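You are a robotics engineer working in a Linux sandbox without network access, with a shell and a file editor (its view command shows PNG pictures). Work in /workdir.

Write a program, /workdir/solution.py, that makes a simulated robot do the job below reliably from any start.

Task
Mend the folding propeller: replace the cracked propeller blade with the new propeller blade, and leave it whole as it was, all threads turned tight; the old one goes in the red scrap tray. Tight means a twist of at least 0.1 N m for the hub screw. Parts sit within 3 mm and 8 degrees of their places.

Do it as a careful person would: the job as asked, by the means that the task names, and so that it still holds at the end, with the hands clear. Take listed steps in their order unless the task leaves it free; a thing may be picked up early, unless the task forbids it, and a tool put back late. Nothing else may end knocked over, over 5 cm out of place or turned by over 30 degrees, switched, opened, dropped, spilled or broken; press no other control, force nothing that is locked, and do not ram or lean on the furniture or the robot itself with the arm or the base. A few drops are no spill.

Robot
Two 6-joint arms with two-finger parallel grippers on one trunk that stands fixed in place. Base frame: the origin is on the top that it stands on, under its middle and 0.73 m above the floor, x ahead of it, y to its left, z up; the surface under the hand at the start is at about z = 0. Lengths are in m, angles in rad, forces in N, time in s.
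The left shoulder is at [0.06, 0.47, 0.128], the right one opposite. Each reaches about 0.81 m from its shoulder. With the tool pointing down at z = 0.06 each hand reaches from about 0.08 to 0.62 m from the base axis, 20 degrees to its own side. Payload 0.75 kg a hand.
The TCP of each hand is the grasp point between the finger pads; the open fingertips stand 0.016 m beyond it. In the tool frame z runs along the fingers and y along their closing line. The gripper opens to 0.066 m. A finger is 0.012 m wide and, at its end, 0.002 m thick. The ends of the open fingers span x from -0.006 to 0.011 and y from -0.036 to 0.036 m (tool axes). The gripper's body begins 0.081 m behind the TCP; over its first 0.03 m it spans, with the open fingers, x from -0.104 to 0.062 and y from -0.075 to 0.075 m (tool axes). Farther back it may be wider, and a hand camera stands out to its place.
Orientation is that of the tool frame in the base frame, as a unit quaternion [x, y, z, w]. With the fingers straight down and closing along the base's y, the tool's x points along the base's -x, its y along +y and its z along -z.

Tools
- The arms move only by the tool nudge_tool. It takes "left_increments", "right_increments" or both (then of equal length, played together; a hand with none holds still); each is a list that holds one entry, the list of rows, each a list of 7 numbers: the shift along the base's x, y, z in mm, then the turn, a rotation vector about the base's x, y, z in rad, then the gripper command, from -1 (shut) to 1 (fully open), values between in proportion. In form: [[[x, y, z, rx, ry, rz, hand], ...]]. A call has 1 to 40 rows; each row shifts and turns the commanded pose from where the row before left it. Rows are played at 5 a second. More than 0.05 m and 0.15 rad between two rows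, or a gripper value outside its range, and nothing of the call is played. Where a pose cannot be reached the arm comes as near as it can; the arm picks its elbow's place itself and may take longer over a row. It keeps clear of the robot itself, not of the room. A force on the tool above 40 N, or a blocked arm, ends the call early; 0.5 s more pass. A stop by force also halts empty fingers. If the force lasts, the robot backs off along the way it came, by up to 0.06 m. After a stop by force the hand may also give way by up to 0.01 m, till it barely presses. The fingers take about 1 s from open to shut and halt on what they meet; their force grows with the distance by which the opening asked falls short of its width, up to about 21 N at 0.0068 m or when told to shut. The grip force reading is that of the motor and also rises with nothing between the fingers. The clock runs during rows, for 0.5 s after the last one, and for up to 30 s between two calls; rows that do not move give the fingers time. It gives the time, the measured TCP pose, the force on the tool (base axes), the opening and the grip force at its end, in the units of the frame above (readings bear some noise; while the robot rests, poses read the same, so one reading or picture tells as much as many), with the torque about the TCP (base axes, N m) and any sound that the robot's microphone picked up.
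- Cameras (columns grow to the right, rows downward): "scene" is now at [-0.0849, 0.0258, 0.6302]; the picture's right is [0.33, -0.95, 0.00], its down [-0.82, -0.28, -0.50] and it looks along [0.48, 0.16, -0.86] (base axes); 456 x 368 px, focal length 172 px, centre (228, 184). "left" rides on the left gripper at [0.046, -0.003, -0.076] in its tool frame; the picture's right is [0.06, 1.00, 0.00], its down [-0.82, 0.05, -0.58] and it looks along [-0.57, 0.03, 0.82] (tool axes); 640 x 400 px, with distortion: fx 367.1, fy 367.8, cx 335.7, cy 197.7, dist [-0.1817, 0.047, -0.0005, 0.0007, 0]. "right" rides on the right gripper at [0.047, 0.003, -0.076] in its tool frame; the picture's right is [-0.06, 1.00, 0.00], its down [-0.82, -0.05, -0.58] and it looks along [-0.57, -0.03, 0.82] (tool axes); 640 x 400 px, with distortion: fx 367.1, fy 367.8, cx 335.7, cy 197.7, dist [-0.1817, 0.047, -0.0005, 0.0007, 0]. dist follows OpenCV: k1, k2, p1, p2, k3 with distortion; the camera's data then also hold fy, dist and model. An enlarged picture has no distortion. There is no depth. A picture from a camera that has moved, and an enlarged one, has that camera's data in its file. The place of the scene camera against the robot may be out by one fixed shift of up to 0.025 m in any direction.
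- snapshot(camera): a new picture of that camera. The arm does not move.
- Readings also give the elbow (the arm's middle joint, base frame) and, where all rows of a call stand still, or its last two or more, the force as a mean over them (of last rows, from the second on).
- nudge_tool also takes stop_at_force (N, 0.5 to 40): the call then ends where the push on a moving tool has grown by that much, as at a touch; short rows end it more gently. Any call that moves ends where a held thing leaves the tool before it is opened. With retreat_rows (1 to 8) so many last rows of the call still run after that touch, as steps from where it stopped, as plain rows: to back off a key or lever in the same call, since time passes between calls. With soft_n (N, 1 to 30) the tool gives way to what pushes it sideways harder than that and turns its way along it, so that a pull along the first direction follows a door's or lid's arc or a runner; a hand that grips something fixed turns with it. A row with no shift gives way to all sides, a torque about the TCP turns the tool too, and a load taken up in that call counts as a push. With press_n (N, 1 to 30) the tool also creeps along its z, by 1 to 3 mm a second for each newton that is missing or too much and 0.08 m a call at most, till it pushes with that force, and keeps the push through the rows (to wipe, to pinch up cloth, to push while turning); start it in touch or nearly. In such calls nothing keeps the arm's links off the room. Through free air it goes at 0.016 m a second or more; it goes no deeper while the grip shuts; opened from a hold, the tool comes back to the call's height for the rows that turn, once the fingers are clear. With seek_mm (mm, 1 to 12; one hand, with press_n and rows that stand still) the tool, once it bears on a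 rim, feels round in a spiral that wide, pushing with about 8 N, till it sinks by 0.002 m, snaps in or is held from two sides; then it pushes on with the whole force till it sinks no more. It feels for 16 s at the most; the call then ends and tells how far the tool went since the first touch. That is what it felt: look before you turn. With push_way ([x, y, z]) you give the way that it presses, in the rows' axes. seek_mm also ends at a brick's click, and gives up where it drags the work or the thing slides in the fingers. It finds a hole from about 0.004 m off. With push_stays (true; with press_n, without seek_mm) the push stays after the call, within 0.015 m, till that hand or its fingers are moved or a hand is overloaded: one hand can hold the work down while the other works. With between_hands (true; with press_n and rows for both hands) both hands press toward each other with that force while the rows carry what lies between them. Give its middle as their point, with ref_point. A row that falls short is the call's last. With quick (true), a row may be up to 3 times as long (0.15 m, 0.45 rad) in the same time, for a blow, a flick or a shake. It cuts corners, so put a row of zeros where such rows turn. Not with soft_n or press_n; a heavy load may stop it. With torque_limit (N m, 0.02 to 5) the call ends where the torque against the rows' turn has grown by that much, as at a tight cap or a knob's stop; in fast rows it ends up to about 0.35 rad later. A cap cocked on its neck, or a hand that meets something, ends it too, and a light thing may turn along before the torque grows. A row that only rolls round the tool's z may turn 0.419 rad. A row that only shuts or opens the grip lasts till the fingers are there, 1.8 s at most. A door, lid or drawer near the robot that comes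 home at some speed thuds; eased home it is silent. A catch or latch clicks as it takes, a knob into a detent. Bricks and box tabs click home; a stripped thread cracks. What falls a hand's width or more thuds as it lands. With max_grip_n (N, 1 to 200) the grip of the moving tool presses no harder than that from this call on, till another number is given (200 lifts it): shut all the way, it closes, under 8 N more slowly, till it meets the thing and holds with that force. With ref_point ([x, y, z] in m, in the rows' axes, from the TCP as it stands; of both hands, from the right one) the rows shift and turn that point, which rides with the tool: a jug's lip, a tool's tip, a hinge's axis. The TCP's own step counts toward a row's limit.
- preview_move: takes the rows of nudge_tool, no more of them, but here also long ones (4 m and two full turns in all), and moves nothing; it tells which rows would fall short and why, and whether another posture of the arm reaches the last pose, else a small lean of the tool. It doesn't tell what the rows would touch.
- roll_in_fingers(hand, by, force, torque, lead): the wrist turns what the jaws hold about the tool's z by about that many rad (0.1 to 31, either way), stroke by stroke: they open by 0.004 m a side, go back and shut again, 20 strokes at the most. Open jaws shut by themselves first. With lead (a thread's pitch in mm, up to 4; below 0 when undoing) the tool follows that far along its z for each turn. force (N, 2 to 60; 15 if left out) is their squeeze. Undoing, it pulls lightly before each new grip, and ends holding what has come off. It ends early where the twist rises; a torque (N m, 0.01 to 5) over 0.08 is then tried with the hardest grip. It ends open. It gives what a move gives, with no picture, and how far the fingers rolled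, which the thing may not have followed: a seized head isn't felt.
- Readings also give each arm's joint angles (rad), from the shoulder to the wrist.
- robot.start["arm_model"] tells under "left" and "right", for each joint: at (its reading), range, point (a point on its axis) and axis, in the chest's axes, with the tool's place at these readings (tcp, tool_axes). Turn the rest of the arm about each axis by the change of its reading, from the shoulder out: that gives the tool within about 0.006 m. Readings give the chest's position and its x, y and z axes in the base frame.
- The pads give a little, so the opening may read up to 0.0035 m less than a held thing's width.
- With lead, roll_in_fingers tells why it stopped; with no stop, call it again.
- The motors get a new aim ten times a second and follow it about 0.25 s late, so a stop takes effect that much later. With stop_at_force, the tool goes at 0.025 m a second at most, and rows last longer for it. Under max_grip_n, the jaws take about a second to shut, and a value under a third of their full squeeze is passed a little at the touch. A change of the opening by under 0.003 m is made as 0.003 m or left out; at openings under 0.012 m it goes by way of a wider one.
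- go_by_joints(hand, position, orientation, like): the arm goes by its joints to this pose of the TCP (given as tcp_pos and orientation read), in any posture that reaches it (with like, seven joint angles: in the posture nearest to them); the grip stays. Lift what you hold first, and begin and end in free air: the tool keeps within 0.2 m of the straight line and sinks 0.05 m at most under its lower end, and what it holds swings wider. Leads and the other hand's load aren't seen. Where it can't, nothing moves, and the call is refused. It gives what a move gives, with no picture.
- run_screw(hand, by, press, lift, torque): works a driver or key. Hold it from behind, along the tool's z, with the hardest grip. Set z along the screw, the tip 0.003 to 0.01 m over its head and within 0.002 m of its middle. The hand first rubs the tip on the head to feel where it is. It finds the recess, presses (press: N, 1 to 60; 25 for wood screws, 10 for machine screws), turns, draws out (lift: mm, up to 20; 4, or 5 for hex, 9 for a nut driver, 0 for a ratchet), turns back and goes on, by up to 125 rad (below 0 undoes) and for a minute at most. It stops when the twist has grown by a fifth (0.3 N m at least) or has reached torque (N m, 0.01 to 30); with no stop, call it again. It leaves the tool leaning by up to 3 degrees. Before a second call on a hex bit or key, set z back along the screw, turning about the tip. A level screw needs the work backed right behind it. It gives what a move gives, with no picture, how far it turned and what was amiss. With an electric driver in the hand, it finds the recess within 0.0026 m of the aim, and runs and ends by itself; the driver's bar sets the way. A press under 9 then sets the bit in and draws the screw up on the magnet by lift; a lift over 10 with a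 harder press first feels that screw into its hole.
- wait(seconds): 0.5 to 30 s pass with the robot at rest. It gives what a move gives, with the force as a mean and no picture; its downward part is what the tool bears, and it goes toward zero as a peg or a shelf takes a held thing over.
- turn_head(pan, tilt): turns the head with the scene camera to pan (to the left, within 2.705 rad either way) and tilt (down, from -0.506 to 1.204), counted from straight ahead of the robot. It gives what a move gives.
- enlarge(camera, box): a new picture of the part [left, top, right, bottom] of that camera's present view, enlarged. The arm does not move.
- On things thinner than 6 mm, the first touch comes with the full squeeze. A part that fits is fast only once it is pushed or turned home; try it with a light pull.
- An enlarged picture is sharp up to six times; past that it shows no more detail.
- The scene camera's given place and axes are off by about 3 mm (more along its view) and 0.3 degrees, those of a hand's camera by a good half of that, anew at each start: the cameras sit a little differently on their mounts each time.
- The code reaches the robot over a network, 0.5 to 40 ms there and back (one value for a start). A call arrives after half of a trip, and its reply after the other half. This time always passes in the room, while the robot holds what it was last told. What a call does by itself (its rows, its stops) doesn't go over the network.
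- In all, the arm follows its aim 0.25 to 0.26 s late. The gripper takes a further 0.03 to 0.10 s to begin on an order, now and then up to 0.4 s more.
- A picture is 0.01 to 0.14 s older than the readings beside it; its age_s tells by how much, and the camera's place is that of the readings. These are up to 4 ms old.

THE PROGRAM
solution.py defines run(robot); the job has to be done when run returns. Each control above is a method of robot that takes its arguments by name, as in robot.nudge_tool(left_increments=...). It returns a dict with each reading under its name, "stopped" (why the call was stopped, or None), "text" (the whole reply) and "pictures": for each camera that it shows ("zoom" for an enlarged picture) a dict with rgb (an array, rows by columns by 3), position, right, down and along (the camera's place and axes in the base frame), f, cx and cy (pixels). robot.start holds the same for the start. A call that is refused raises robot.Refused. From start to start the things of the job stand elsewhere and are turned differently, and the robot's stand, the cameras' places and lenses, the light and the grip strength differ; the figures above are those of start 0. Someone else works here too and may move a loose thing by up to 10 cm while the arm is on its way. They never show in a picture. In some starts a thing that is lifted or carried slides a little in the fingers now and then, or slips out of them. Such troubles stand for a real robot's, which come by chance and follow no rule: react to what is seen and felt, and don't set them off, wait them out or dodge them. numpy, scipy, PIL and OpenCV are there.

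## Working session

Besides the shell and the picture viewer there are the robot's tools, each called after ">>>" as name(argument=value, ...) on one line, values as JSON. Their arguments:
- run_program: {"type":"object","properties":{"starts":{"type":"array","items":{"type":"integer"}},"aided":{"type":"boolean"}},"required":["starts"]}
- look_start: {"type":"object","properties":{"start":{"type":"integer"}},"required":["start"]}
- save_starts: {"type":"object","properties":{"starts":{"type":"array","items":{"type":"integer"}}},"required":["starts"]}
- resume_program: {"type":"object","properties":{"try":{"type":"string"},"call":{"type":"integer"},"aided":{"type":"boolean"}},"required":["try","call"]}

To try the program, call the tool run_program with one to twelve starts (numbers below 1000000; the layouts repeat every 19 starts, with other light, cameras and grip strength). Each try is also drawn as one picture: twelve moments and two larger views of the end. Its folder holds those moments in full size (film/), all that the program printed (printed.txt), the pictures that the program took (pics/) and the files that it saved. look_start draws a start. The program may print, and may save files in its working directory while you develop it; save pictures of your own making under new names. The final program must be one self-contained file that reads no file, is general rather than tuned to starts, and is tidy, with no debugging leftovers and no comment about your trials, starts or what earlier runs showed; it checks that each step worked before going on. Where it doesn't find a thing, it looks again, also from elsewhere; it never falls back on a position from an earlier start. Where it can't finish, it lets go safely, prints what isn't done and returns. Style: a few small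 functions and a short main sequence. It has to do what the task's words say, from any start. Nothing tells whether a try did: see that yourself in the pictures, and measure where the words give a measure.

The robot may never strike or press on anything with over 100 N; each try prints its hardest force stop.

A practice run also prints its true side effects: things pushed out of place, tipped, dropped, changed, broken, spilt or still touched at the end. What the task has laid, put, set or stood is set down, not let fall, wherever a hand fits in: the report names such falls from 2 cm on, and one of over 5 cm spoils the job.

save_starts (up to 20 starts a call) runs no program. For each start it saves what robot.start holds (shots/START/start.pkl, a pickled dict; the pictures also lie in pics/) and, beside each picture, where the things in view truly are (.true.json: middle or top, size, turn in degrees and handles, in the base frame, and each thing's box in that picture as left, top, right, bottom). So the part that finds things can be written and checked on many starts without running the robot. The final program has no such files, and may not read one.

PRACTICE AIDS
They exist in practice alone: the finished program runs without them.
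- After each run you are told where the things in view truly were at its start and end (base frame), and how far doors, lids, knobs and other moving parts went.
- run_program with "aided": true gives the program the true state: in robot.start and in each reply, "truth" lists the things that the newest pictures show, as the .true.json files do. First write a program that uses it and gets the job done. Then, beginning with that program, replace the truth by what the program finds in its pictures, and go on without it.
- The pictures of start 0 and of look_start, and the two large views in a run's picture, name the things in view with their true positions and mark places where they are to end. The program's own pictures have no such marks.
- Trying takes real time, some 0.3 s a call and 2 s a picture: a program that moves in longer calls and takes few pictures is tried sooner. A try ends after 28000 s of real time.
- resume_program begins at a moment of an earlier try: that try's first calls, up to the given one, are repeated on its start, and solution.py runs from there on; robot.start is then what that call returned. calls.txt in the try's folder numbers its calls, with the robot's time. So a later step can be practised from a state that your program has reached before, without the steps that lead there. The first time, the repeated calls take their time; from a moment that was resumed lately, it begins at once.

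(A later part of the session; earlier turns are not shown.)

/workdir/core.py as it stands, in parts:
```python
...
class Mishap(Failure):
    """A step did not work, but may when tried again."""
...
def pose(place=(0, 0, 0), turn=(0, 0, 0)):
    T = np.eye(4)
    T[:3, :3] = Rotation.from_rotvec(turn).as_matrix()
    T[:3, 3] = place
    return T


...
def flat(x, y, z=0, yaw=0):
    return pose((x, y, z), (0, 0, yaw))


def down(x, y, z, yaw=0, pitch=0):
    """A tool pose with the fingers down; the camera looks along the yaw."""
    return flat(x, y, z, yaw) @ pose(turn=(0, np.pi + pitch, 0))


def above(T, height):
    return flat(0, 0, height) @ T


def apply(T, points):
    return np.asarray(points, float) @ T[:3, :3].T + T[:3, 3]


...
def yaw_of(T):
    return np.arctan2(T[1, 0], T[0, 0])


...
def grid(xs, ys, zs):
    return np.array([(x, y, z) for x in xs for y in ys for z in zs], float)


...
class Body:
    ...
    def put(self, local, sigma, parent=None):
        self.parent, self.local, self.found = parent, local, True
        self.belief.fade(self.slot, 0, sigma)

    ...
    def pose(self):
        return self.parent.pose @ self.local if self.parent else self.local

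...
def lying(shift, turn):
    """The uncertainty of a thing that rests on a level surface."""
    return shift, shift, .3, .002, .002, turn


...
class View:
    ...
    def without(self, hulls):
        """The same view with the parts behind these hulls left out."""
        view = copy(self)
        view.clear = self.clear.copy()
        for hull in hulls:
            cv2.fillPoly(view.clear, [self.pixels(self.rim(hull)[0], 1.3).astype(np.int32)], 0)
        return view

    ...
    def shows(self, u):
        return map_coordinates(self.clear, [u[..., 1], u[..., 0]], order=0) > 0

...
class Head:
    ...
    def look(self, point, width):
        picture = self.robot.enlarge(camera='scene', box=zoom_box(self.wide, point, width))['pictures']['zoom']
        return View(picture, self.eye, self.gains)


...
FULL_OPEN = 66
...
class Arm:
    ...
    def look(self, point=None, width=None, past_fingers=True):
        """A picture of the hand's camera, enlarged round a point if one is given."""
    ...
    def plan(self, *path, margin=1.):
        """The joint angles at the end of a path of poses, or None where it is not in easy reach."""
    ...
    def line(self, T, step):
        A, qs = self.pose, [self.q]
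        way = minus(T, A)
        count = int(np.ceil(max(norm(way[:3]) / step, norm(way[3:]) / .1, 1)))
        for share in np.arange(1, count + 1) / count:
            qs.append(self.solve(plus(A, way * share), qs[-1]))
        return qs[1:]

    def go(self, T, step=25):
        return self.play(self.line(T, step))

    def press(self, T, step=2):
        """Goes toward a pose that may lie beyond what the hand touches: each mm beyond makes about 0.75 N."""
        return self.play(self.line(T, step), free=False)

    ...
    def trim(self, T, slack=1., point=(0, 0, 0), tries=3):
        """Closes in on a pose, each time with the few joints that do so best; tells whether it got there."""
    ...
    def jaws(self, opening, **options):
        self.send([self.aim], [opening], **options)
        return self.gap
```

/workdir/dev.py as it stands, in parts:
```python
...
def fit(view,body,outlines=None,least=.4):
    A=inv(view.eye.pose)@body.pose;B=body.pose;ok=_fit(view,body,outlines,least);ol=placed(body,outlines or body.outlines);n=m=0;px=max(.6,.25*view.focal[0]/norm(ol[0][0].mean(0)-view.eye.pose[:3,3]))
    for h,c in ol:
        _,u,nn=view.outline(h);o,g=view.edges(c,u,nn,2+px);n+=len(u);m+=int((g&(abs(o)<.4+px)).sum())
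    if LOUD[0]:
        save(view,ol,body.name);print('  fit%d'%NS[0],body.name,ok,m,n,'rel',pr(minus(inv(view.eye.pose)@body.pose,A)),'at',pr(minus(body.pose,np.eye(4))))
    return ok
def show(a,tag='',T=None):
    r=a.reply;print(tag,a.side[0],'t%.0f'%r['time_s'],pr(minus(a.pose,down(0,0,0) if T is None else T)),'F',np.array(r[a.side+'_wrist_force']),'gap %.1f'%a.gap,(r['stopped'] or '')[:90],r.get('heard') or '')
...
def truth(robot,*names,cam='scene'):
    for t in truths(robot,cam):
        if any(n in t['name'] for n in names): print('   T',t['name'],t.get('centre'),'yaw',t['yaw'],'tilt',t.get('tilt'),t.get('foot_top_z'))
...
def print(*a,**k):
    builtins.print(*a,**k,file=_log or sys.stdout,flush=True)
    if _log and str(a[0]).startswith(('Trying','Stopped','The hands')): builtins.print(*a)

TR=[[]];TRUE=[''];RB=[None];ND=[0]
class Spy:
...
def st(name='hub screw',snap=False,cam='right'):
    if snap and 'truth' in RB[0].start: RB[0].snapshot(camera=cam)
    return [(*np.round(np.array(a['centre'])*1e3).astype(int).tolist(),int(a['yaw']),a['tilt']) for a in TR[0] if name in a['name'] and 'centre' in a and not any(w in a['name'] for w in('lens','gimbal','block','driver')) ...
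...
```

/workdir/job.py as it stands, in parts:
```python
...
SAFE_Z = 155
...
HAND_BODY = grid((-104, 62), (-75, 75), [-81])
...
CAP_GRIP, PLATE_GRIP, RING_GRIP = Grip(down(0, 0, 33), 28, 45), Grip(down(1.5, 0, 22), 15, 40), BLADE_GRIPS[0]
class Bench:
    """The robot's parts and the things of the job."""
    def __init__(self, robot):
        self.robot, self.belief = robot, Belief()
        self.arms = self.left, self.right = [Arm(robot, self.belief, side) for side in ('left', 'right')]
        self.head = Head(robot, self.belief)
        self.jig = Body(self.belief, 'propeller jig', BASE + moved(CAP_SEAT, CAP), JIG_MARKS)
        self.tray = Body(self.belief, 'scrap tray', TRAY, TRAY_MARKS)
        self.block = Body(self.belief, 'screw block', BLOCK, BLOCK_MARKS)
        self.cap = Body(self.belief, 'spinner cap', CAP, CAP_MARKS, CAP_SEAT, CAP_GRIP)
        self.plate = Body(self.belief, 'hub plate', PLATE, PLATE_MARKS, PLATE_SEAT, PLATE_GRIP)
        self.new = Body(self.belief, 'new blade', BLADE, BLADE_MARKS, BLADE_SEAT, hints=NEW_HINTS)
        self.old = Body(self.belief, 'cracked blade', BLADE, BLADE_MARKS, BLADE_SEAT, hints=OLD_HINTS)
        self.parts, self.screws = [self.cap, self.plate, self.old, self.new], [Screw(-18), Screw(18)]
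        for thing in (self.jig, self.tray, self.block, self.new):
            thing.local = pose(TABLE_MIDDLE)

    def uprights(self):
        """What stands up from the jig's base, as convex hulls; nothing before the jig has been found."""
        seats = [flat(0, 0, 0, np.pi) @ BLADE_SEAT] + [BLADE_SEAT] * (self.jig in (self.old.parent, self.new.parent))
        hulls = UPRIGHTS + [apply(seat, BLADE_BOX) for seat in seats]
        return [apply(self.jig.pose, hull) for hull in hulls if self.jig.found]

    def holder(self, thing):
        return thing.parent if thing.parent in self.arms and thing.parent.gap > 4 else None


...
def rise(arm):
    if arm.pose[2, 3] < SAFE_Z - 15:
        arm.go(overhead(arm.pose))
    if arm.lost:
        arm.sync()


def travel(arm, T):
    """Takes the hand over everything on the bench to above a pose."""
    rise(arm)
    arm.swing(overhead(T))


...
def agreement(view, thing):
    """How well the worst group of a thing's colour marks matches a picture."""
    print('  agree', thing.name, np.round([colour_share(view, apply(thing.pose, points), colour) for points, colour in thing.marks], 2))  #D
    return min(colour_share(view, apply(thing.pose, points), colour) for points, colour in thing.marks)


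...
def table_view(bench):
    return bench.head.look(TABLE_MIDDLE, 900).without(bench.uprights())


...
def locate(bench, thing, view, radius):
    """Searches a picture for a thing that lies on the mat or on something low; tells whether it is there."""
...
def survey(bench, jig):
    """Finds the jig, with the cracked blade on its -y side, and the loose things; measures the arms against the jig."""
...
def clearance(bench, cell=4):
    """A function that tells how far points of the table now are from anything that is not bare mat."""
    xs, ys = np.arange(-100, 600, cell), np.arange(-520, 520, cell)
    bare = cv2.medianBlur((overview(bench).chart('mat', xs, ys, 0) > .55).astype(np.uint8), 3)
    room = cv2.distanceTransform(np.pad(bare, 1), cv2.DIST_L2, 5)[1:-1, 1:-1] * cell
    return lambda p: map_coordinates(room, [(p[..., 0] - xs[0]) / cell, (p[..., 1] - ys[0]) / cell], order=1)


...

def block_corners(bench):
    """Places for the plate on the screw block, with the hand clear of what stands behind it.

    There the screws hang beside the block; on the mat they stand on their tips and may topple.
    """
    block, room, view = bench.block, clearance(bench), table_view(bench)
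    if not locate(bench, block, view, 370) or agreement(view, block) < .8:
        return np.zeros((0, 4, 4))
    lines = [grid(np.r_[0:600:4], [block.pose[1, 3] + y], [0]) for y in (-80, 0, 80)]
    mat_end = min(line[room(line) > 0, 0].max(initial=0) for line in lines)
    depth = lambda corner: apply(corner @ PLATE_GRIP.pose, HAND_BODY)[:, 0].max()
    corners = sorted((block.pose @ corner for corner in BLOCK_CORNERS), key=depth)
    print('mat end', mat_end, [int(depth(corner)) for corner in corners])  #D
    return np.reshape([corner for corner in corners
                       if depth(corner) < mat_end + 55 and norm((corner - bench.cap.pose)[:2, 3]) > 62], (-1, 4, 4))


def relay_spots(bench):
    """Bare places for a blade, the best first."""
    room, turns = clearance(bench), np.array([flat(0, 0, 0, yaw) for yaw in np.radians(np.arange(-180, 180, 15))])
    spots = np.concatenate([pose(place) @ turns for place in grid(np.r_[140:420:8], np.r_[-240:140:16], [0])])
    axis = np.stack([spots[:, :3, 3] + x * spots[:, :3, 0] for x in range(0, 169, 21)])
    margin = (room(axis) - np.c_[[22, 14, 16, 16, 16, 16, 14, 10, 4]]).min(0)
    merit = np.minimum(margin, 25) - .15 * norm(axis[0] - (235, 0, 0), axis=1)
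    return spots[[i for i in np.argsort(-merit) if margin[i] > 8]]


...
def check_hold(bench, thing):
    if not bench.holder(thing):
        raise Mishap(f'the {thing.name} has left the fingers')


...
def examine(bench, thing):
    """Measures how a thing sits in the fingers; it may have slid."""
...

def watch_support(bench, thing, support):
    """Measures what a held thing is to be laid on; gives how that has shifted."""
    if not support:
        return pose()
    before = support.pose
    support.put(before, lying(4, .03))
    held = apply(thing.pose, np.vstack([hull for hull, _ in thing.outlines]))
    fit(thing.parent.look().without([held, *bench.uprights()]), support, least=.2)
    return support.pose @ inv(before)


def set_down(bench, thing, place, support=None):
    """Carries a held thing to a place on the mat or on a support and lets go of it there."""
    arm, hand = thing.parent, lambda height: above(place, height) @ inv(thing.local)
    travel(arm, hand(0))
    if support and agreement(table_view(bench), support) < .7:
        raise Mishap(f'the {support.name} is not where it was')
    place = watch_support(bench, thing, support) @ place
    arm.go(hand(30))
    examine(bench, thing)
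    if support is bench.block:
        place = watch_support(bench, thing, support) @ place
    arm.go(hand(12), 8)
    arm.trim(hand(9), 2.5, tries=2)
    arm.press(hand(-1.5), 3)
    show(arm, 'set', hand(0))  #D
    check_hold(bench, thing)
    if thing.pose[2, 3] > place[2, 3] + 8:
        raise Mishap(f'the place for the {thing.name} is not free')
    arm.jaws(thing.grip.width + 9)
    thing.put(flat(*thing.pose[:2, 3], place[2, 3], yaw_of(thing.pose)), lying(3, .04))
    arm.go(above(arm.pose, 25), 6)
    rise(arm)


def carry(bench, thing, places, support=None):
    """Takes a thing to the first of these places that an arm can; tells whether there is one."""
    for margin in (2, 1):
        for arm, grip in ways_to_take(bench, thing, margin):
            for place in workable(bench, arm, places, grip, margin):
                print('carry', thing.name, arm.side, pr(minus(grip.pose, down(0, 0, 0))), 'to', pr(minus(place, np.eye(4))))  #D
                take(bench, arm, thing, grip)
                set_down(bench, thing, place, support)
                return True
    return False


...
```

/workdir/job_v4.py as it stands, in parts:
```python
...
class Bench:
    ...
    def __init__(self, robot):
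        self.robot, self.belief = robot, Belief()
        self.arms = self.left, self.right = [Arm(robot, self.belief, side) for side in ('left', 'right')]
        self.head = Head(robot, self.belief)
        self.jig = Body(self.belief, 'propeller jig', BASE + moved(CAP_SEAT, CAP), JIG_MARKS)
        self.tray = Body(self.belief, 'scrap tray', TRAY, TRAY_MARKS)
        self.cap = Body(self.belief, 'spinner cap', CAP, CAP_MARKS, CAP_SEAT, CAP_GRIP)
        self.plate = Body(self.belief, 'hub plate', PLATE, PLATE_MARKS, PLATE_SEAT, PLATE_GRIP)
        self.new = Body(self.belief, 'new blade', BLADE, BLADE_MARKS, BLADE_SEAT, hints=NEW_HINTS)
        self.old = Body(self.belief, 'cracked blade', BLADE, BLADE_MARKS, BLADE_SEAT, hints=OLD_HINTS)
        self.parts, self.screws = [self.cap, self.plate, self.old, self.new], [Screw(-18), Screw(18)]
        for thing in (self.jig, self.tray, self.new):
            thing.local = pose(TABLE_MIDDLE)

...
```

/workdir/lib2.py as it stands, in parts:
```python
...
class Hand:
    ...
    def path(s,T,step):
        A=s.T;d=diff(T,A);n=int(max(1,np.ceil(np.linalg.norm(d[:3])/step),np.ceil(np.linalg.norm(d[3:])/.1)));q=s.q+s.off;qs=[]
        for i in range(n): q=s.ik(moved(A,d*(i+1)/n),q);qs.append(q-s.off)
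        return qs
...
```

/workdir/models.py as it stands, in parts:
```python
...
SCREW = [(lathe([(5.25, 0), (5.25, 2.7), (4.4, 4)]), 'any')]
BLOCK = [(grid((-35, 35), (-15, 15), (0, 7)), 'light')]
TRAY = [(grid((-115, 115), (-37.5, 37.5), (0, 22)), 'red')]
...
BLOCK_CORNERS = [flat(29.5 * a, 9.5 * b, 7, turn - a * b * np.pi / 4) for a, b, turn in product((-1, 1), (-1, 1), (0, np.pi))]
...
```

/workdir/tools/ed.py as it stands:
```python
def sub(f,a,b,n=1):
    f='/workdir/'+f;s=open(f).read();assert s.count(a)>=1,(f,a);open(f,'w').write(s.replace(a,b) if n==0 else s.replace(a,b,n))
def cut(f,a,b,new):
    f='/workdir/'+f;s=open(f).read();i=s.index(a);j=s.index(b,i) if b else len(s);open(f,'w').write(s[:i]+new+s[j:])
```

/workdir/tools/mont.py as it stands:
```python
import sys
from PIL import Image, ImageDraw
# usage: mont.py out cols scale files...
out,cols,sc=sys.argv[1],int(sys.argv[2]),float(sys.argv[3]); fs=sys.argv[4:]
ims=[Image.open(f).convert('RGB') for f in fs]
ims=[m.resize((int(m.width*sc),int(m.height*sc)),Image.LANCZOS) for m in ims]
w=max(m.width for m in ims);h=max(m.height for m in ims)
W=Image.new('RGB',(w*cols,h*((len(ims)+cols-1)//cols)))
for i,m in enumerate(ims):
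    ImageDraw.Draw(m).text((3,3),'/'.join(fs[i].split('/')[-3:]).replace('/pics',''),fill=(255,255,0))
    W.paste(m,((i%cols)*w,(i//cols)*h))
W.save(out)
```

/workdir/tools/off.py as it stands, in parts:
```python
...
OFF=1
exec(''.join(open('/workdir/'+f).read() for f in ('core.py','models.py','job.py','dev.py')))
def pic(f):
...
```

>>> run_program(starts=[1,6,14], aided=true)

```text
start 1: the program ran to its end; ended at 111 s after 120 calls; force stops 0; side effects: none; picture: runs/096_start1/film.png
truly, at the start (base frame, m): propeller blade middle [0.355, 0.046, 0.067], turned 90.0 degrees; propeller blade middle [0.194, 0.057, 0.005], turned -133.0 degrees; hub plate middle [0.355, -0.05, 0.08], turned -90.0 degrees; spinner cap middle [0.355, -0.05, 0.094], turned -90.0 degrees; cracked propeller blade middle [0.355, -0.146, 0.067], turned -90.0 degrees; scrap top [0.47, 0.17, 0.004], turned -90.0 degrees; red scrap tray middle [0.47, 0.17, 0.011], turned -90.0 degrees; cross screwdriver middle [0.173, -0.236, 0.015], turned 78.0 degrees; screw block middle [0.423, -0.137, 0.004], turned -96.0 degrees; lens cap middle [0.275, 0.405, 0.006], turned -90.0 degrees; camera lens middle [0.46, 0.405, 0.015], turned -90.0 degrees; propeller leaflet middle [0.639, -0.084, 0.133], turned -91.0 degrees; large silver thumb nut middle [0.275, 0.48, 0.007], turned -90.0 degrees
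truly, at the end (base frame, m): propeller blade middle [0.355, 0.046, 0.067], turned 90.0 degrees; propeller blade middle [0.194, 0.057, 0.005], turned -133.0 degrees; hub plate middle [0.355, -0.05, 0.08], turned -90.0 degrees; spinner cap middle [0.355, -0.05, 0.094], turned -90.0 degrees; cracked propeller blade middle [0.355, -0.146, 0.067], turned -90.0 degrees; scrap top [0.47, 0.17, 0.004], turned -90.0 degrees; screw block middle [0.423, -0.137, 0.004], turned -96.0 degrees; lens cap middle [0.275, 0.405, 0.006], turned -90.0 degrees; large silver thumb nut middle [0.275, 0.48, 0.007], turned -90.0 degrees; camera lens middle [0.46, 0.405, 0.015], turned -90.0 degrees; red scrap tray middle [0.47, 0.17, 0.011], turned -90.0 degrees; propeller leaflet middle [0.639, -0.084, 0.133], turned -91.0 degrees; cross screwdriver middle [0.173, -0.236, 0.015], turned 78.0 degrees; pan motor middle [0.275, 0.555, 0.01], turned -90.0 degrees; survey camera middle [0.46, 0.515, 0.022], turned -90.0 degrees; gimbal mounting plate middle [0.36, 0.68, 0.024], turned -90.0 degrees

start 6: the program ran to its end; ended at 115 s after 121 calls; force stops 0; side effects: none; picture: runs/096_start6/film.png
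truly, at the start (base frame, m): propeller blade middle [0.305, 0.046, 0.067], turned 90.0 degrees; propeller blade middle [0.142, 0.074, 0.005], turned -128.0 degrees; hub plate middle [0.305, -0.05, 0.08], turned -90.0 degrees; spinner cap middle [0.305, -0.05, 0.094], turned -90.0 degrees; cracked propeller blade middle [0.305, -0.146, 0.067], turned -90.0 degrees; scrap top [0.42, 0.17, 0.004], turned -90.0 degrees; red scrap tray middle [0.42, 0.17, 0.011], turned -90.0 degrees; screw block middle [0.386, -0.032, 0.004], turned -77.0 degrees; cross screwdriver middle [0.156, -0.258, 0.015], turned 78.0 degrees; propeller leaflet middle [0.581, 0.012, 0.133], turned -88.0 degrees; camera lens middle [0.41, 0.405, 0.015], turned -90.0 degrees; lens cap middle [0.225, 0.405, 0.006], turned -90.0 degrees; gimbal yoke middle [0.57, -0.38, 0.033], turned -92.0 degrees; large silver thumb nut middle [0.225, 0.48, 0.007], turned -90.0 degrees
truly, at the end (base frame, m): propeller blade middle [0.305, 0.046, 0.067], turned 90.0 degrees; propeller blade middle [0.142, 0.074, 0.005], turned -128.0 degrees; hub plate middle [0.305, -0.05, 0.08], turned -90.0 degrees; spinner cap middle [0.305, -0.05, 0.094], turned -91.0 degrees; cracked propeller blade middle [0.305, -0.146, 0.067], turned -90.0 degrees; scrap top [0.42, 0.17, 0.004], turned -90.0 degrees; screw block middle [0.386, -0.032, 0.004], turned -77.0 degrees; lens cap middle [0.225, 0.405, 0.006], turned -90.0 degrees; camera lens middle [0.41, 0.405, 0.015], turned -90.0 degrees; large silver thumb nut middle [0.225, 0.48, 0.007], turned -90.0 degrees; propeller leaflet middle [0.581, 0.012, 0.133], turned -88.0 degrees; red scrap tray middle [0.42, 0.17, 0.011], turned -90.0 degrees; cross screwdriver middle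 [0.156, -0.258, 0.015], turned 78.0 degrees; survey camera middle [0.41, 0.515, 0.022], turned -90.0 degrees; pan motor middle [0.225, 0.555, 0.01], turned -90.0 degrees; gimbal mounting plate middle [0.31, 0.68, 0.024], turned -90.0 degrees

start 14: the program ran to its end; ended at 113 s after 118 calls; force stops 0; side effects: none; picture: runs/096_start14/film.png
truly, at the start (base frame, m): propeller blade middle [0.355, -0.004, 0.067], turned 90.0 degrees; propeller blade middle [0.179, 0.053, 0.005], turned 30.0 degrees; hub plate middle [0.355, -0.1, 0.08], turned -90.0 degrees; spinner cap middle [0.355, -0.1, 0.094], turned -90.0 degrees; cracked propeller blade middle [0.355, -0.196, 0.067], turned -90.0 degrees; scrap top [0.47, 0.12, 0.004], turned -90.0 degrees; red scrap tray middle [0.47, 0.12, 0.011], turned -90.0 degrees; cross screwdriver middle [0.126, -0.173, 0.015], turned 122.0 degrees; propeller leaflet middle [0.637, -0.055, 0.133], turned -90.0 degrees; screw block middle [0.507, -0.134, 0.004], turned -90.0 degrees; lens cap middle [0.275, 0.355, 0.006], turned -90.0 degrees; camera lens middle [0.46, 0.355, 0.015], turned -90.0 degrees
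truly, at the end (base frame, m): propeller blade middle [0.355, -0.004, 0.067], turned 90.0 degrees; propeller blade middle [0.179, 0.053, 0.005], turned 30.0 degrees; hub plate middle [0.355, -0.1, 0.08], turned -90.0 degrees; spinner cap middle [0.355, -0.1, 0.094], turned -90.0 degrees; cracked propeller blade middle [0.355, -0.196, 0.067], turned -90.0 degrees; scrap top [0.47, 0.12, 0.004], turned -90.0 degrees; screw block middle [0.507, -0.134, 0.004], turned -90.0 degrees; lens cap middle [0.275, 0.355, 0.006], turned -90.0 degrees; large silver thumb nut middle [0.275, 0.43, 0.007], turned -90.0 degrees; camera lens middle [0.46, 0.355, 0.015], turned -90.0 degrees; cross screwdriver middle [0.126, -0.173, 0.015], turned 122.0 degrees; pan motor middle [0.275, 0.505, 0.01], turned -90.0 degrees; red scrap tray middle [0.47, 0.12, 0.011], turned -90.0 degrees; propeller leaflet middle [0.637, -0.055, 0.133], turned -90.0 degrees; survey camera middle [0.46, 0.465, 0.022], turned -90.0 degrees; gimbal mounting plate middle [0.36, 0.63, 0.024], turned -90.0 degrees
```

```bash
cd /workdir && for s in 1 6 14; do echo == $s; grep -E 'block|mat end|^[0-9]$|^in |seated|left |snap' runs/096_start$s/log.txt | tr -s ' ' | cut -c1-150; grep 'propeller jig' runs/096_start$s/log.txt | tail -2 | tr -s ' '; done
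```

```text
== 1
locate screw block 0.57 [ 544. -266. 0. 0. 0. 96.7]
 fit19 screw block True 16 45 rel [ 8.4 -37.7 25.6 0.1 4.7 6.4] at [ 586. -273.6 0. 0. -0. 88.7]
 agree screw block [1. 0.17]
0
 T screw block [0.423, -0.137, 0.004] yaw -96.0 tilt 0 [0.0, 0.007]
in hand spinner cap [-0.6 0. -0.6 0.4 -0.6 -0.1] gap 27.4 [(433, -346, 47, -90, 0)]
in hand spinner cap [-0.4 0.1 0.4 -0.1 -0.4 -0.2] gap 27.4 [(354, -49, 123, -90, 0)]
in [ 2.1 0.5 3.5 0. 0.2 -0.2] [0.7, 1.2, 0.7] [(355, -50, 95, -90, 0)]
 !! right t104.3 snap
seated [ 2.7 -0.3 1.7 0.7 -0.4 -0.2] [-7.6, -10.6, 14.8] [(355, -50, 94, -90, 0)]
left [ 0.4 -0.2 0.2 0. -0. 0. ] [3.0, 5.5, 0.2] [(355, -50, 94, -90, 0)]
 fit29 propeller jig True 70 125 rel [-0.6 -1.3 -0. 0.2 -0.1 -0.1] at [348.2 -52.8 -0.1 0.1 -0. -0.4]
 fit31 propeller jig True 75 130 rel [-0.1 -1.1 -0.2 0.1 -0. -0.1] at [348.2 -52.8 -0.1 0.1 -0. -0.4]
== 6
locate screw block 0.64 [388. -30. 0. 0. 0. 102.8]
 fit19 screw block True 23 26 rel [ 2.6 3.4 -2.2 -0. 0.3 0.5] at [384.2 -32.4 -0. 0. -0. 102.2]
 agree screw block [0.67 0.92]
0
 T screw block [0.386, -0.032, 0.004] yaw -77.0 tilt 0 [0.0, 0.007]
in hand spinner cap [-1. 0.1 1. 0.2 -0.7 -0. ] gap 27.4 [(421, -347, 48, -90, 0)]
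in hand spinner cap [ 1.7 -0.1 -0.4 0.2 -0.6 -0.1] gap 27.6 [(306, -50, 126, -91, 1)]
in [ 0.6 -0.5 2.4 0.3 -0.2 -0.5] [-2.5, -6.5, -5.8] [(304, -51, 97, -91, 1)]
 !! right t108.9 snap
seated [ 1.4 0. -0.7 1.3 -0.9 -0.7] [-2.9, -4.1, 9.1] [(305, -50, 94, -91, 0)]
left [ 0. -0.1 0.1 0. -0. 0. ] [-1.9, -4.3, -3.2] [(305, -50, 94, -91, 0)]
 fit29 propeller jig True 72 86 rel [-0.7 -0.3 -0.2 0.1 -0.1 -0.1] at [305.1 -49.2 0. 0. -0.1 -0.3]
 fit31 propeller jig True 67 108 rel [ 0.6 -0. -0.2 -0. 0.1 0. ] at [305.2 -49.2 -0. 0. -0.1 -0.3]
== 14
locate screw block 0.99 [ 512. -130. 0. -0. -0. -91.8]
 fit19 screw block True 33 44 rel [ 4.1 -2.3 1.5 0.1 -1.1 -1.6] at [ 514.5 -133.9 0. 0. -0. -89.8]
 agree screw block [0.9 0.7]
0
 T screw block [0.507, -0.134, 0.004] yaw -90.0 tilt 0 [0.0, 0.007]
in hand spinner cap [-0.3 0.1 -0.1 -0.2 -0.9 0. ] gap 27.5 [(426, -379, 47, -90, 1)]
in hand spinner cap [-0.6 -0.1 -0.8 -0.2 -0.5 0.2] gap 27.5 [(356, -100, 123, -90, 1)]
in [ 1. -0.4 2.8 -0.1 0. -0.3] [3.6, 4.0, 0.6] [(355, -100, 96, -90, 1)]
 !! right t105.8 snap
seated [ 1.6 0.1 1.1 0.8 -0.7 -0.2] [-1.2, -3.3, 15.7] [(355, -100, 94, -90, 0)]
left [ 0.4 -0.1 0.2 0. -0. -0. ] [7.2, 9.7, 2.4] [(355, -100, 94, -90, 0)]
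 fit29 propeller jig True 57 114 rel [ 0.1 -1.8 -0.5 0.2 -0. -0.1] at [358.5 -99.2 -0. 0. -0. -0. ]
 fit31 propeller jig True 67 130 rel [-0.5 -0.2 0.5 0. -0.1 -0. ] at [358.4 -99.3 -0. 0. -0. -0. ]
```

```bash
cd /workdir && cat > /tmp/p.py <<'E'
import sys;sys.path.insert(0,'/workdir/tools')
from ed import *
cut('job.py','def block_corners','def relay_spots','''def block_corners(bench):
    """Places for the plate on the screw block, with the hand clear of what stands behind it.

    There the screws hang beside the block; on the mat they stand on their tips and may topple.
    """
    block, arm = bench.block, bench.right
    if not bench.holder(bench.plate):
        arm.opening = FULL_OPEN
        travel(arm, down(*apply(bench.jig.pose, (-20, -70, SAFE_Z + 15))))
        view = arm.look().without(bench.uprights())
        block.local = bench.jig.pose
        block.found = locate(bench, block, view, 220) and fit(view, block, least=.3)
    if not block.found:
        return np.zeros((0, 4, 4))
    room, lines = clearance(bench), [grid(np.r_[0:600:4], [block.pose[1, 3] + y], [0]) for y in (-80, 0, 80)]
    mat_end = min(line[room(line) > 0, 0].max(initial=0) for line in lines)
    depth = lambda corner: apply(corner @ PLATE_GRIP.pose, HAND_BODY)[:, 0].max()
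    corners = sorted((block.pose @ corner for corner in BLOCK_CORNERS), key=depth)
    print('mat end', mat_end, [int(depth(corner)) for corner in corners])  #D
    return np.reshape([corner for corner in corners
                       if depth(corner) < mat_end + 55 and norm((corner - bench.cap.pose)[:2, 3]) > 62], (-1, 4, 4))


''')
sub('job.py',"(self.jig, self.tray, self.block, self.new):","(self.jig, self.tray, self.new):")
cut('job.py','def watch_support','def carry','''def watch_support(bench, thing, support):
    """Measures what a held thing is to be laid on; tells whether it shows."""
    support.put(support.pose, lying(4, .03))
    held = apply(thing.pose, np.vstack([hull for hull, _ in thing.outlines]))
    return fit(thing.parent.look().without([held, *bench.uprights()]), support, least=.2)


def set_down(bench, thing, place, support=None):
    """Carries a held thing to a place on the mat or on a support and lets go of it there."""
    arm, base = thing.parent, lambda: support.pose if support else pose()
    local, doubt = inv(base()) @ place, 0
    hand = lambda height: above(base() @ local, height) @ inv(thing.local)
    travel(arm, hand(0))
    if support is bench.tray and agreement(table_view(bench), support) < .7:
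        raise Mishap(f'the {support.name} is not where it was')
    if support:
        watch_support(bench, thing, support)
    arm.go(hand(30))
    examine(bench, thing)
    if support is bench.block and not watch_support(bench, thing, support):
        doubt = np.array([0, 0, 4, .05, .05, 0])
    arm.go(hand(12), 8)
    arm.trim(hand(9), 2.5, tries=2)
    arm.press(hand(-1.5), 3)
    show(arm, 'set', hand(0))  #D
    check_hold(bench, thing)
    if thing.pose[2, 3] > place[2, 3] + 8:
        raise Mishap(f'the place for the {thing.name} is not free')
    arm.jaws(thing.grip.width + 9)
    thing.put(flat(*thing.pose[:2, 3], place[2, 3], yaw_of(thing.pose)), np.add(lying(3, .04), doubt))
    arm.go(above(arm.pose, 25), 6)
    rise(arm)
    if support is bench.block: print('ON BLOCK', on_block(), st('hub plate'), st('hub screw'))  #D


''')
open('/workdir/dev.py','a').write('''def on_block():
    st(snap=True);p,k=st('hub plate'),st('screw block' and 'screw block') or [(*np.round(np.array(a['centre'])*1e3).tolist(),a['yaw']) for a in TR[0] if a['name']=='screw block']
    if p and k: return np.abs(apply(inv(flat(*k[0][:2],0,np.radians(k[0][3]))),(*p[0][:2],0))[:2]).round(1)
''')
E
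python3 /tmp/p.py && cat > e.py <<'E'
def main(robot):
    robot=Spy(robot);b=Bench(robot);survey(b,b.jig)
    c=block_corners(b);print(len(c));truth(robot,'block')
E
./mk
```

```text
(no output)
```

>>> run_program(starts=[1,6,14], aided=true)

```text
start 1: the program ran to its end; ended at 42 s after 58 calls; force stops 0; side effects: none; picture: runs/097_start1/film.png
truly, at the start (base frame, m): propeller blade middle [0.355, 0.046, 0.067], turned 90.0 degrees; propeller blade middle [0.194, 0.057, 0.005], turned -133.0 degrees; hub plate middle [0.355, -0.05, 0.08], turned -90.0 degrees; spinner cap middle [0.355, -0.05, 0.094], turned -90.0 degrees; cracked propeller blade middle [0.355, -0.146, 0.067], turned -90.0 degrees; scrap top [0.47, 0.17, 0.004], turned -90.0 degrees; red scrap tray middle [0.47, 0.17, 0.011], turned -90.0 degrees; cross screwdriver middle [0.173, -0.236, 0.015], turned 78.0 degrees; screw block middle [0.423, -0.137, 0.004], turned -96.0 degrees; lens cap middle [0.275, 0.405, 0.006], turned -90.0 degrees; camera lens middle [0.46, 0.405, 0.015], turned -90.0 degrees; propeller leaflet middle [0.639, -0.084, 0.133], turned -91.0 degrees; large silver thumb nut middle [0.275, 0.48, 0.007], turned -90.0 degrees
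truly, at the end (base frame, m): propeller blade middle [0.355, 0.046, 0.067], turned 90.0 degrees; propeller blade middle [0.194, 0.057, 0.005], turned -133.0 degrees; hub plate middle [0.355, -0.05, 0.08], turned -90.0 degrees; spinner cap middle [0.355, -0.05, 0.094], turned -90.0 degrees; cracked propeller blade middle [0.355, -0.146, 0.067], turned -90.0 degrees; scrap top [0.47, 0.17, 0.004], turned -90.0 degrees; lens cap middle [0.275, 0.405, 0.006], turned -90.0 degrees; large silver thumb nut middle [0.275, 0.48, 0.007], turned -90.0 degrees; cross screwdriver middle [0.173, -0.236, 0.015], turned 78.0 degrees; camera lens middle [0.46, 0.405, 0.015], turned -90.0 degrees; pan motor middle [0.275, 0.555, 0.01], turned -90.0 degrees; screw block middle [0.423, -0.137, 0.004], turned -96.0 degrees; survey camera middle [0.46, 0.515, 0.022], turned -90.0 degrees; red scrap tray middle [0.47, 0.17, 0.011], turned -90.0 degrees; gimbal yoke middle [0.62, -0.38, 0.033], turned -92.0 degrees; gimbal mounting plate middle [0.36, 0.68, 0.024], turned -90.0 degrees

start 6: the program ran to its end; ended at 43 s after 58 calls; force stops 0; side effects: none; picture: runs/097_start6/film.png
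truly, at the start (base frame, m): propeller blade middle [0.305, 0.046, 0.067], turned 90.0 degrees; propeller blade middle [0.142, 0.074, 0.005], turned -128.0 degrees; hub plate middle [0.305, -0.05, 0.08], turned -90.0 degrees; spinner cap middle [0.305, -0.05, 0.094], turned -90.0 degrees; cracked propeller blade middle [0.305, -0.146, 0.067], turned -90.0 degrees; scrap top [0.42, 0.17, 0.004], turned -90.0 degrees; red scrap tray middle [0.42, 0.17, 0.011], turned -90.0 degrees; screw block middle [0.386, -0.032, 0.004], turned -77.0 degrees; cross screwdriver middle [0.156, -0.258, 0.015], turned 78.0 degrees; propeller leaflet middle [0.581, 0.012, 0.133], turned -88.0 degrees; camera lens middle [0.41, 0.405, 0.015], turned -90.0 degrees; lens cap middle [0.225, 0.405, 0.006], turned -90.0 degrees; gimbal yoke middle [0.57, -0.38, 0.033], turned -92.0 degrees; large silver thumb nut middle [0.225, 0.48, 0.007], turned -90.0 degrees
truly, at the end (base frame, m): propeller blade middle [0.305, 0.046, 0.067], turned 90.0 degrees; propeller blade middle [0.142, 0.074, 0.005], turned -128.0 degrees; hub plate middle [0.305, -0.05, 0.08], turned -90.0 degrees; spinner cap middle [0.305, -0.05, 0.094], turned -90.0 degrees; cracked propeller blade middle [0.305, -0.146, 0.067], turned -90.0 degrees; scrap top [0.42, 0.17, 0.004], turned -90.0 degrees; lens cap middle [0.225, 0.405, 0.006], turned -90.0 degrees; camera lens middle [0.41, 0.405, 0.015], turned -90.0 degrees; cross screwdriver middle [0.156, -0.258, 0.015], turned 78.0 degrees; large silver thumb nut middle [0.225, 0.48, 0.007], turned -90.0 degrees; red scrap tray middle [0.42, 0.17, 0.011], turned -90.0 degrees; survey camera middle [0.41, 0.515, 0.022], turned -90.0 degrees; pan motor middle [0.225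, 0.555, 0.01], turned -90.0 degrees; gimbal yoke middle [0.57, -0.38, 0.033], turned -92.0 degrees; screw block middle [0.386, -0.032, 0.004], turned -77.0 degrees; gimbal mounting plate middle [0.31, 0.68, 0.024], turned -90.0 degrees

start 14: the program ran to its end; ended at 44 s after 58 calls; force stops 0; side effects: none; picture: runs/097_start14/film.png
truly, at the start (base frame, m): propeller blade middle [0.355, -0.004, 0.067], turned 90.0 degrees; propeller blade middle [0.179, 0.053, 0.005], turned 30.0 degrees; hub plate middle [0.355, -0.1, 0.08], turned -90.0 degrees; spinner cap middle [0.355, -0.1, 0.094], turned -90.0 degrees; cracked propeller blade middle [0.355, -0.196, 0.067], turned -90.0 degrees; scrap top [0.47, 0.12, 0.004], turned -90.0 degrees; red scrap tray middle [0.47, 0.12, 0.011], turned -90.0 degrees; cross screwdriver middle [0.126, -0.173, 0.015], turned 122.0 degrees; propeller leaflet middle [0.637, -0.055, 0.133], turned -90.0 degrees; screw block middle [0.507, -0.134, 0.004], turned -90.0 degrees; lens cap middle [0.275, 0.355, 0.006], turned -90.0 degrees; camera lens middle [0.46, 0.355, 0.015], turned -90.0 degrees
truly, at the end (base frame, m): propeller blade middle [0.355, -0.004, 0.067], turned 90.0 degrees; propeller blade middle [0.179, 0.053, 0.005], turned 30.0 degrees; hub plate middle [0.355, -0.1, 0.08], turned -90.0 degrees; spinner cap middle [0.355, -0.1, 0.094], turned -90.0 degrees; cracked propeller blade middle [0.355, -0.196, 0.067], turned -90.0 degrees; scrap top [0.47, 0.12, 0.004], turned -90.0 degrees; lens cap middle [0.275, 0.355, 0.006], turned -90.0 degrees; large silver thumb nut middle [0.275, 0.43, 0.007], turned -90.0 degrees; camera lens middle [0.46, 0.355, 0.015], turned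 -90.0 degrees; pan motor middle [0.275, 0.505, 0.01], turned -90.0 degrees; survey camera middle [0.46, 0.465, 0.022], turned -90.0 degrees; cross screwdriver middle [0.126, -0.173, 0.015], turned 122.0 degrees; red scrap tray middle [0.47, 0.12, 0.011], turned -90.0 degrees; screw block middle [0.507, -0.134, 0.004], turned -90.0 degrees; gimbal mounting plate middle [0.36, 0.63, 0.024], turned -90.0 degrees; gimbal yoke middle [0.62, -0.43, 0.033], turned -92.0 degrees
```

```bash
cd /workdir && for s in 1 6 14; do echo == $s; grep -E 'block|mat end|^[0-9]$|Error' runs/097_start$s/log.txt | tr -s ' ' | cut -c1-150; done; python3 tools/mont.py /tmp/m.png 2 1.0 $(for s in 1 6 14; do ls runs/097_start$s/v*screw_block.png | tail -1; done)
```

```text
== 1
locate screw block 0.88 [ 421.5 -138.2 0. 0. 0. 82.7]
 fit19 screw block True 20 20 rel [ 3. 2.8 -2. -0. -0.6 -0.8] at [ 418.3 -141. -0. -0. 0. 83.7]
 fit20 screw block True 32 39 rel [ 0.2 -1. 0.6 0.1 0.1 -0.2] at [ 418.5 -141.1 -0. -0. 0. 83.9]
mat end 536.0 [502, 506, 518, 527, 530, 541, 553, 555]
8
 T screw block [0.423, -0.137, 0.004] yaw -96.0 tilt 0 [0.0, 0.007]
== 6
locate screw block 0.62 [387. -35.8 0. 0. 0. 88.7]
 fit19 screw block True 23 26 rel [ -3.5 1.6 -1.1 0. -7.4 -10.4] at [385.2 -32.8 -0. -0. 0. 101.4]
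 fit20 screw block True 15 27 rel [ 1.4 3. -0.6 -0.3 0.4 -0. ] at [385.4 -32.9 -0. -0. 0. 101.7]
mat end 484.0 [465, 473, 480, 490, 496, 511, 518, 521]
8
 T screw block [0.386, -0.032, 0.004] yaw -77.0 tilt 0 [0.0, 0.007]
== 14
locate screw block 1.00 [ 506.9 -136.4 0. 0. 0. 84.7]
 fit19 screw block True 12 44 rel [-11.5 -5.2 3.8 -0. 1.1 1.5] at [ 512.9 -125.6 0. 0. -0. 82.8]
 fit20 screw block True 13 43 rel [-7.5 -1.6 2.4 0.2 -0.9 -0.2] at [ 512.7 -126.2 -0. -0. 0. 82.8]
mat end 540.0 [595, 600, 612, 622, 623, 636, 647, 649]
0
 T screw block [0.507, -0.134, 0.004] yaw -90.0 tilt 0 [0.0, 0.007]
```

View /tmp/m.png

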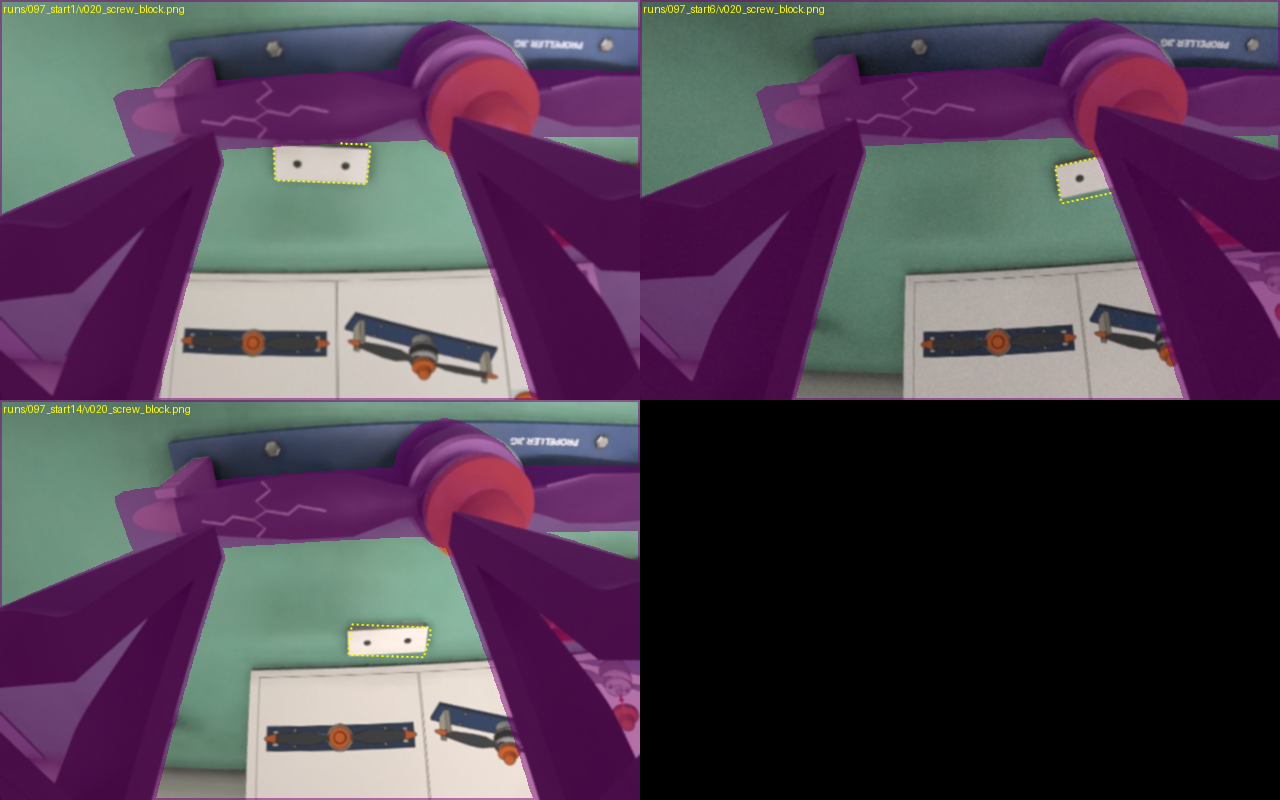

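```bash
cd /workdir && cat > /tmp/p.py <<'E'
import sys;sys.path.insert(0,'/workdir/tools')
from ed import *
sub('models.py',"(-15, 15), (0, 7)), 'light')","(-15, 15), [7]), 'light')")
sub('job.py',"""    block, arm = bench.block, bench.right
    if not bench.holder(bench.plate):
        arm.opening = FULL_OPEN
        travel(arm, down(*apply(bench.jig.pose, (-20, -70, SAFE_Z + 15))))
""","""    block, arm, lookout = bench.block, bench.right, down(*apply(bench.jig.pose, (60, -90, SAFE_Z)))
    if not bench.holder(bench.plate) and arm.plan(lookout) is not None:
        arm.opening = FULL_OPEN
        travel(arm, lookout)
""")
E
python3 /tmp/p.py && : > e.py && ./mk
```

```text
(no output)
```

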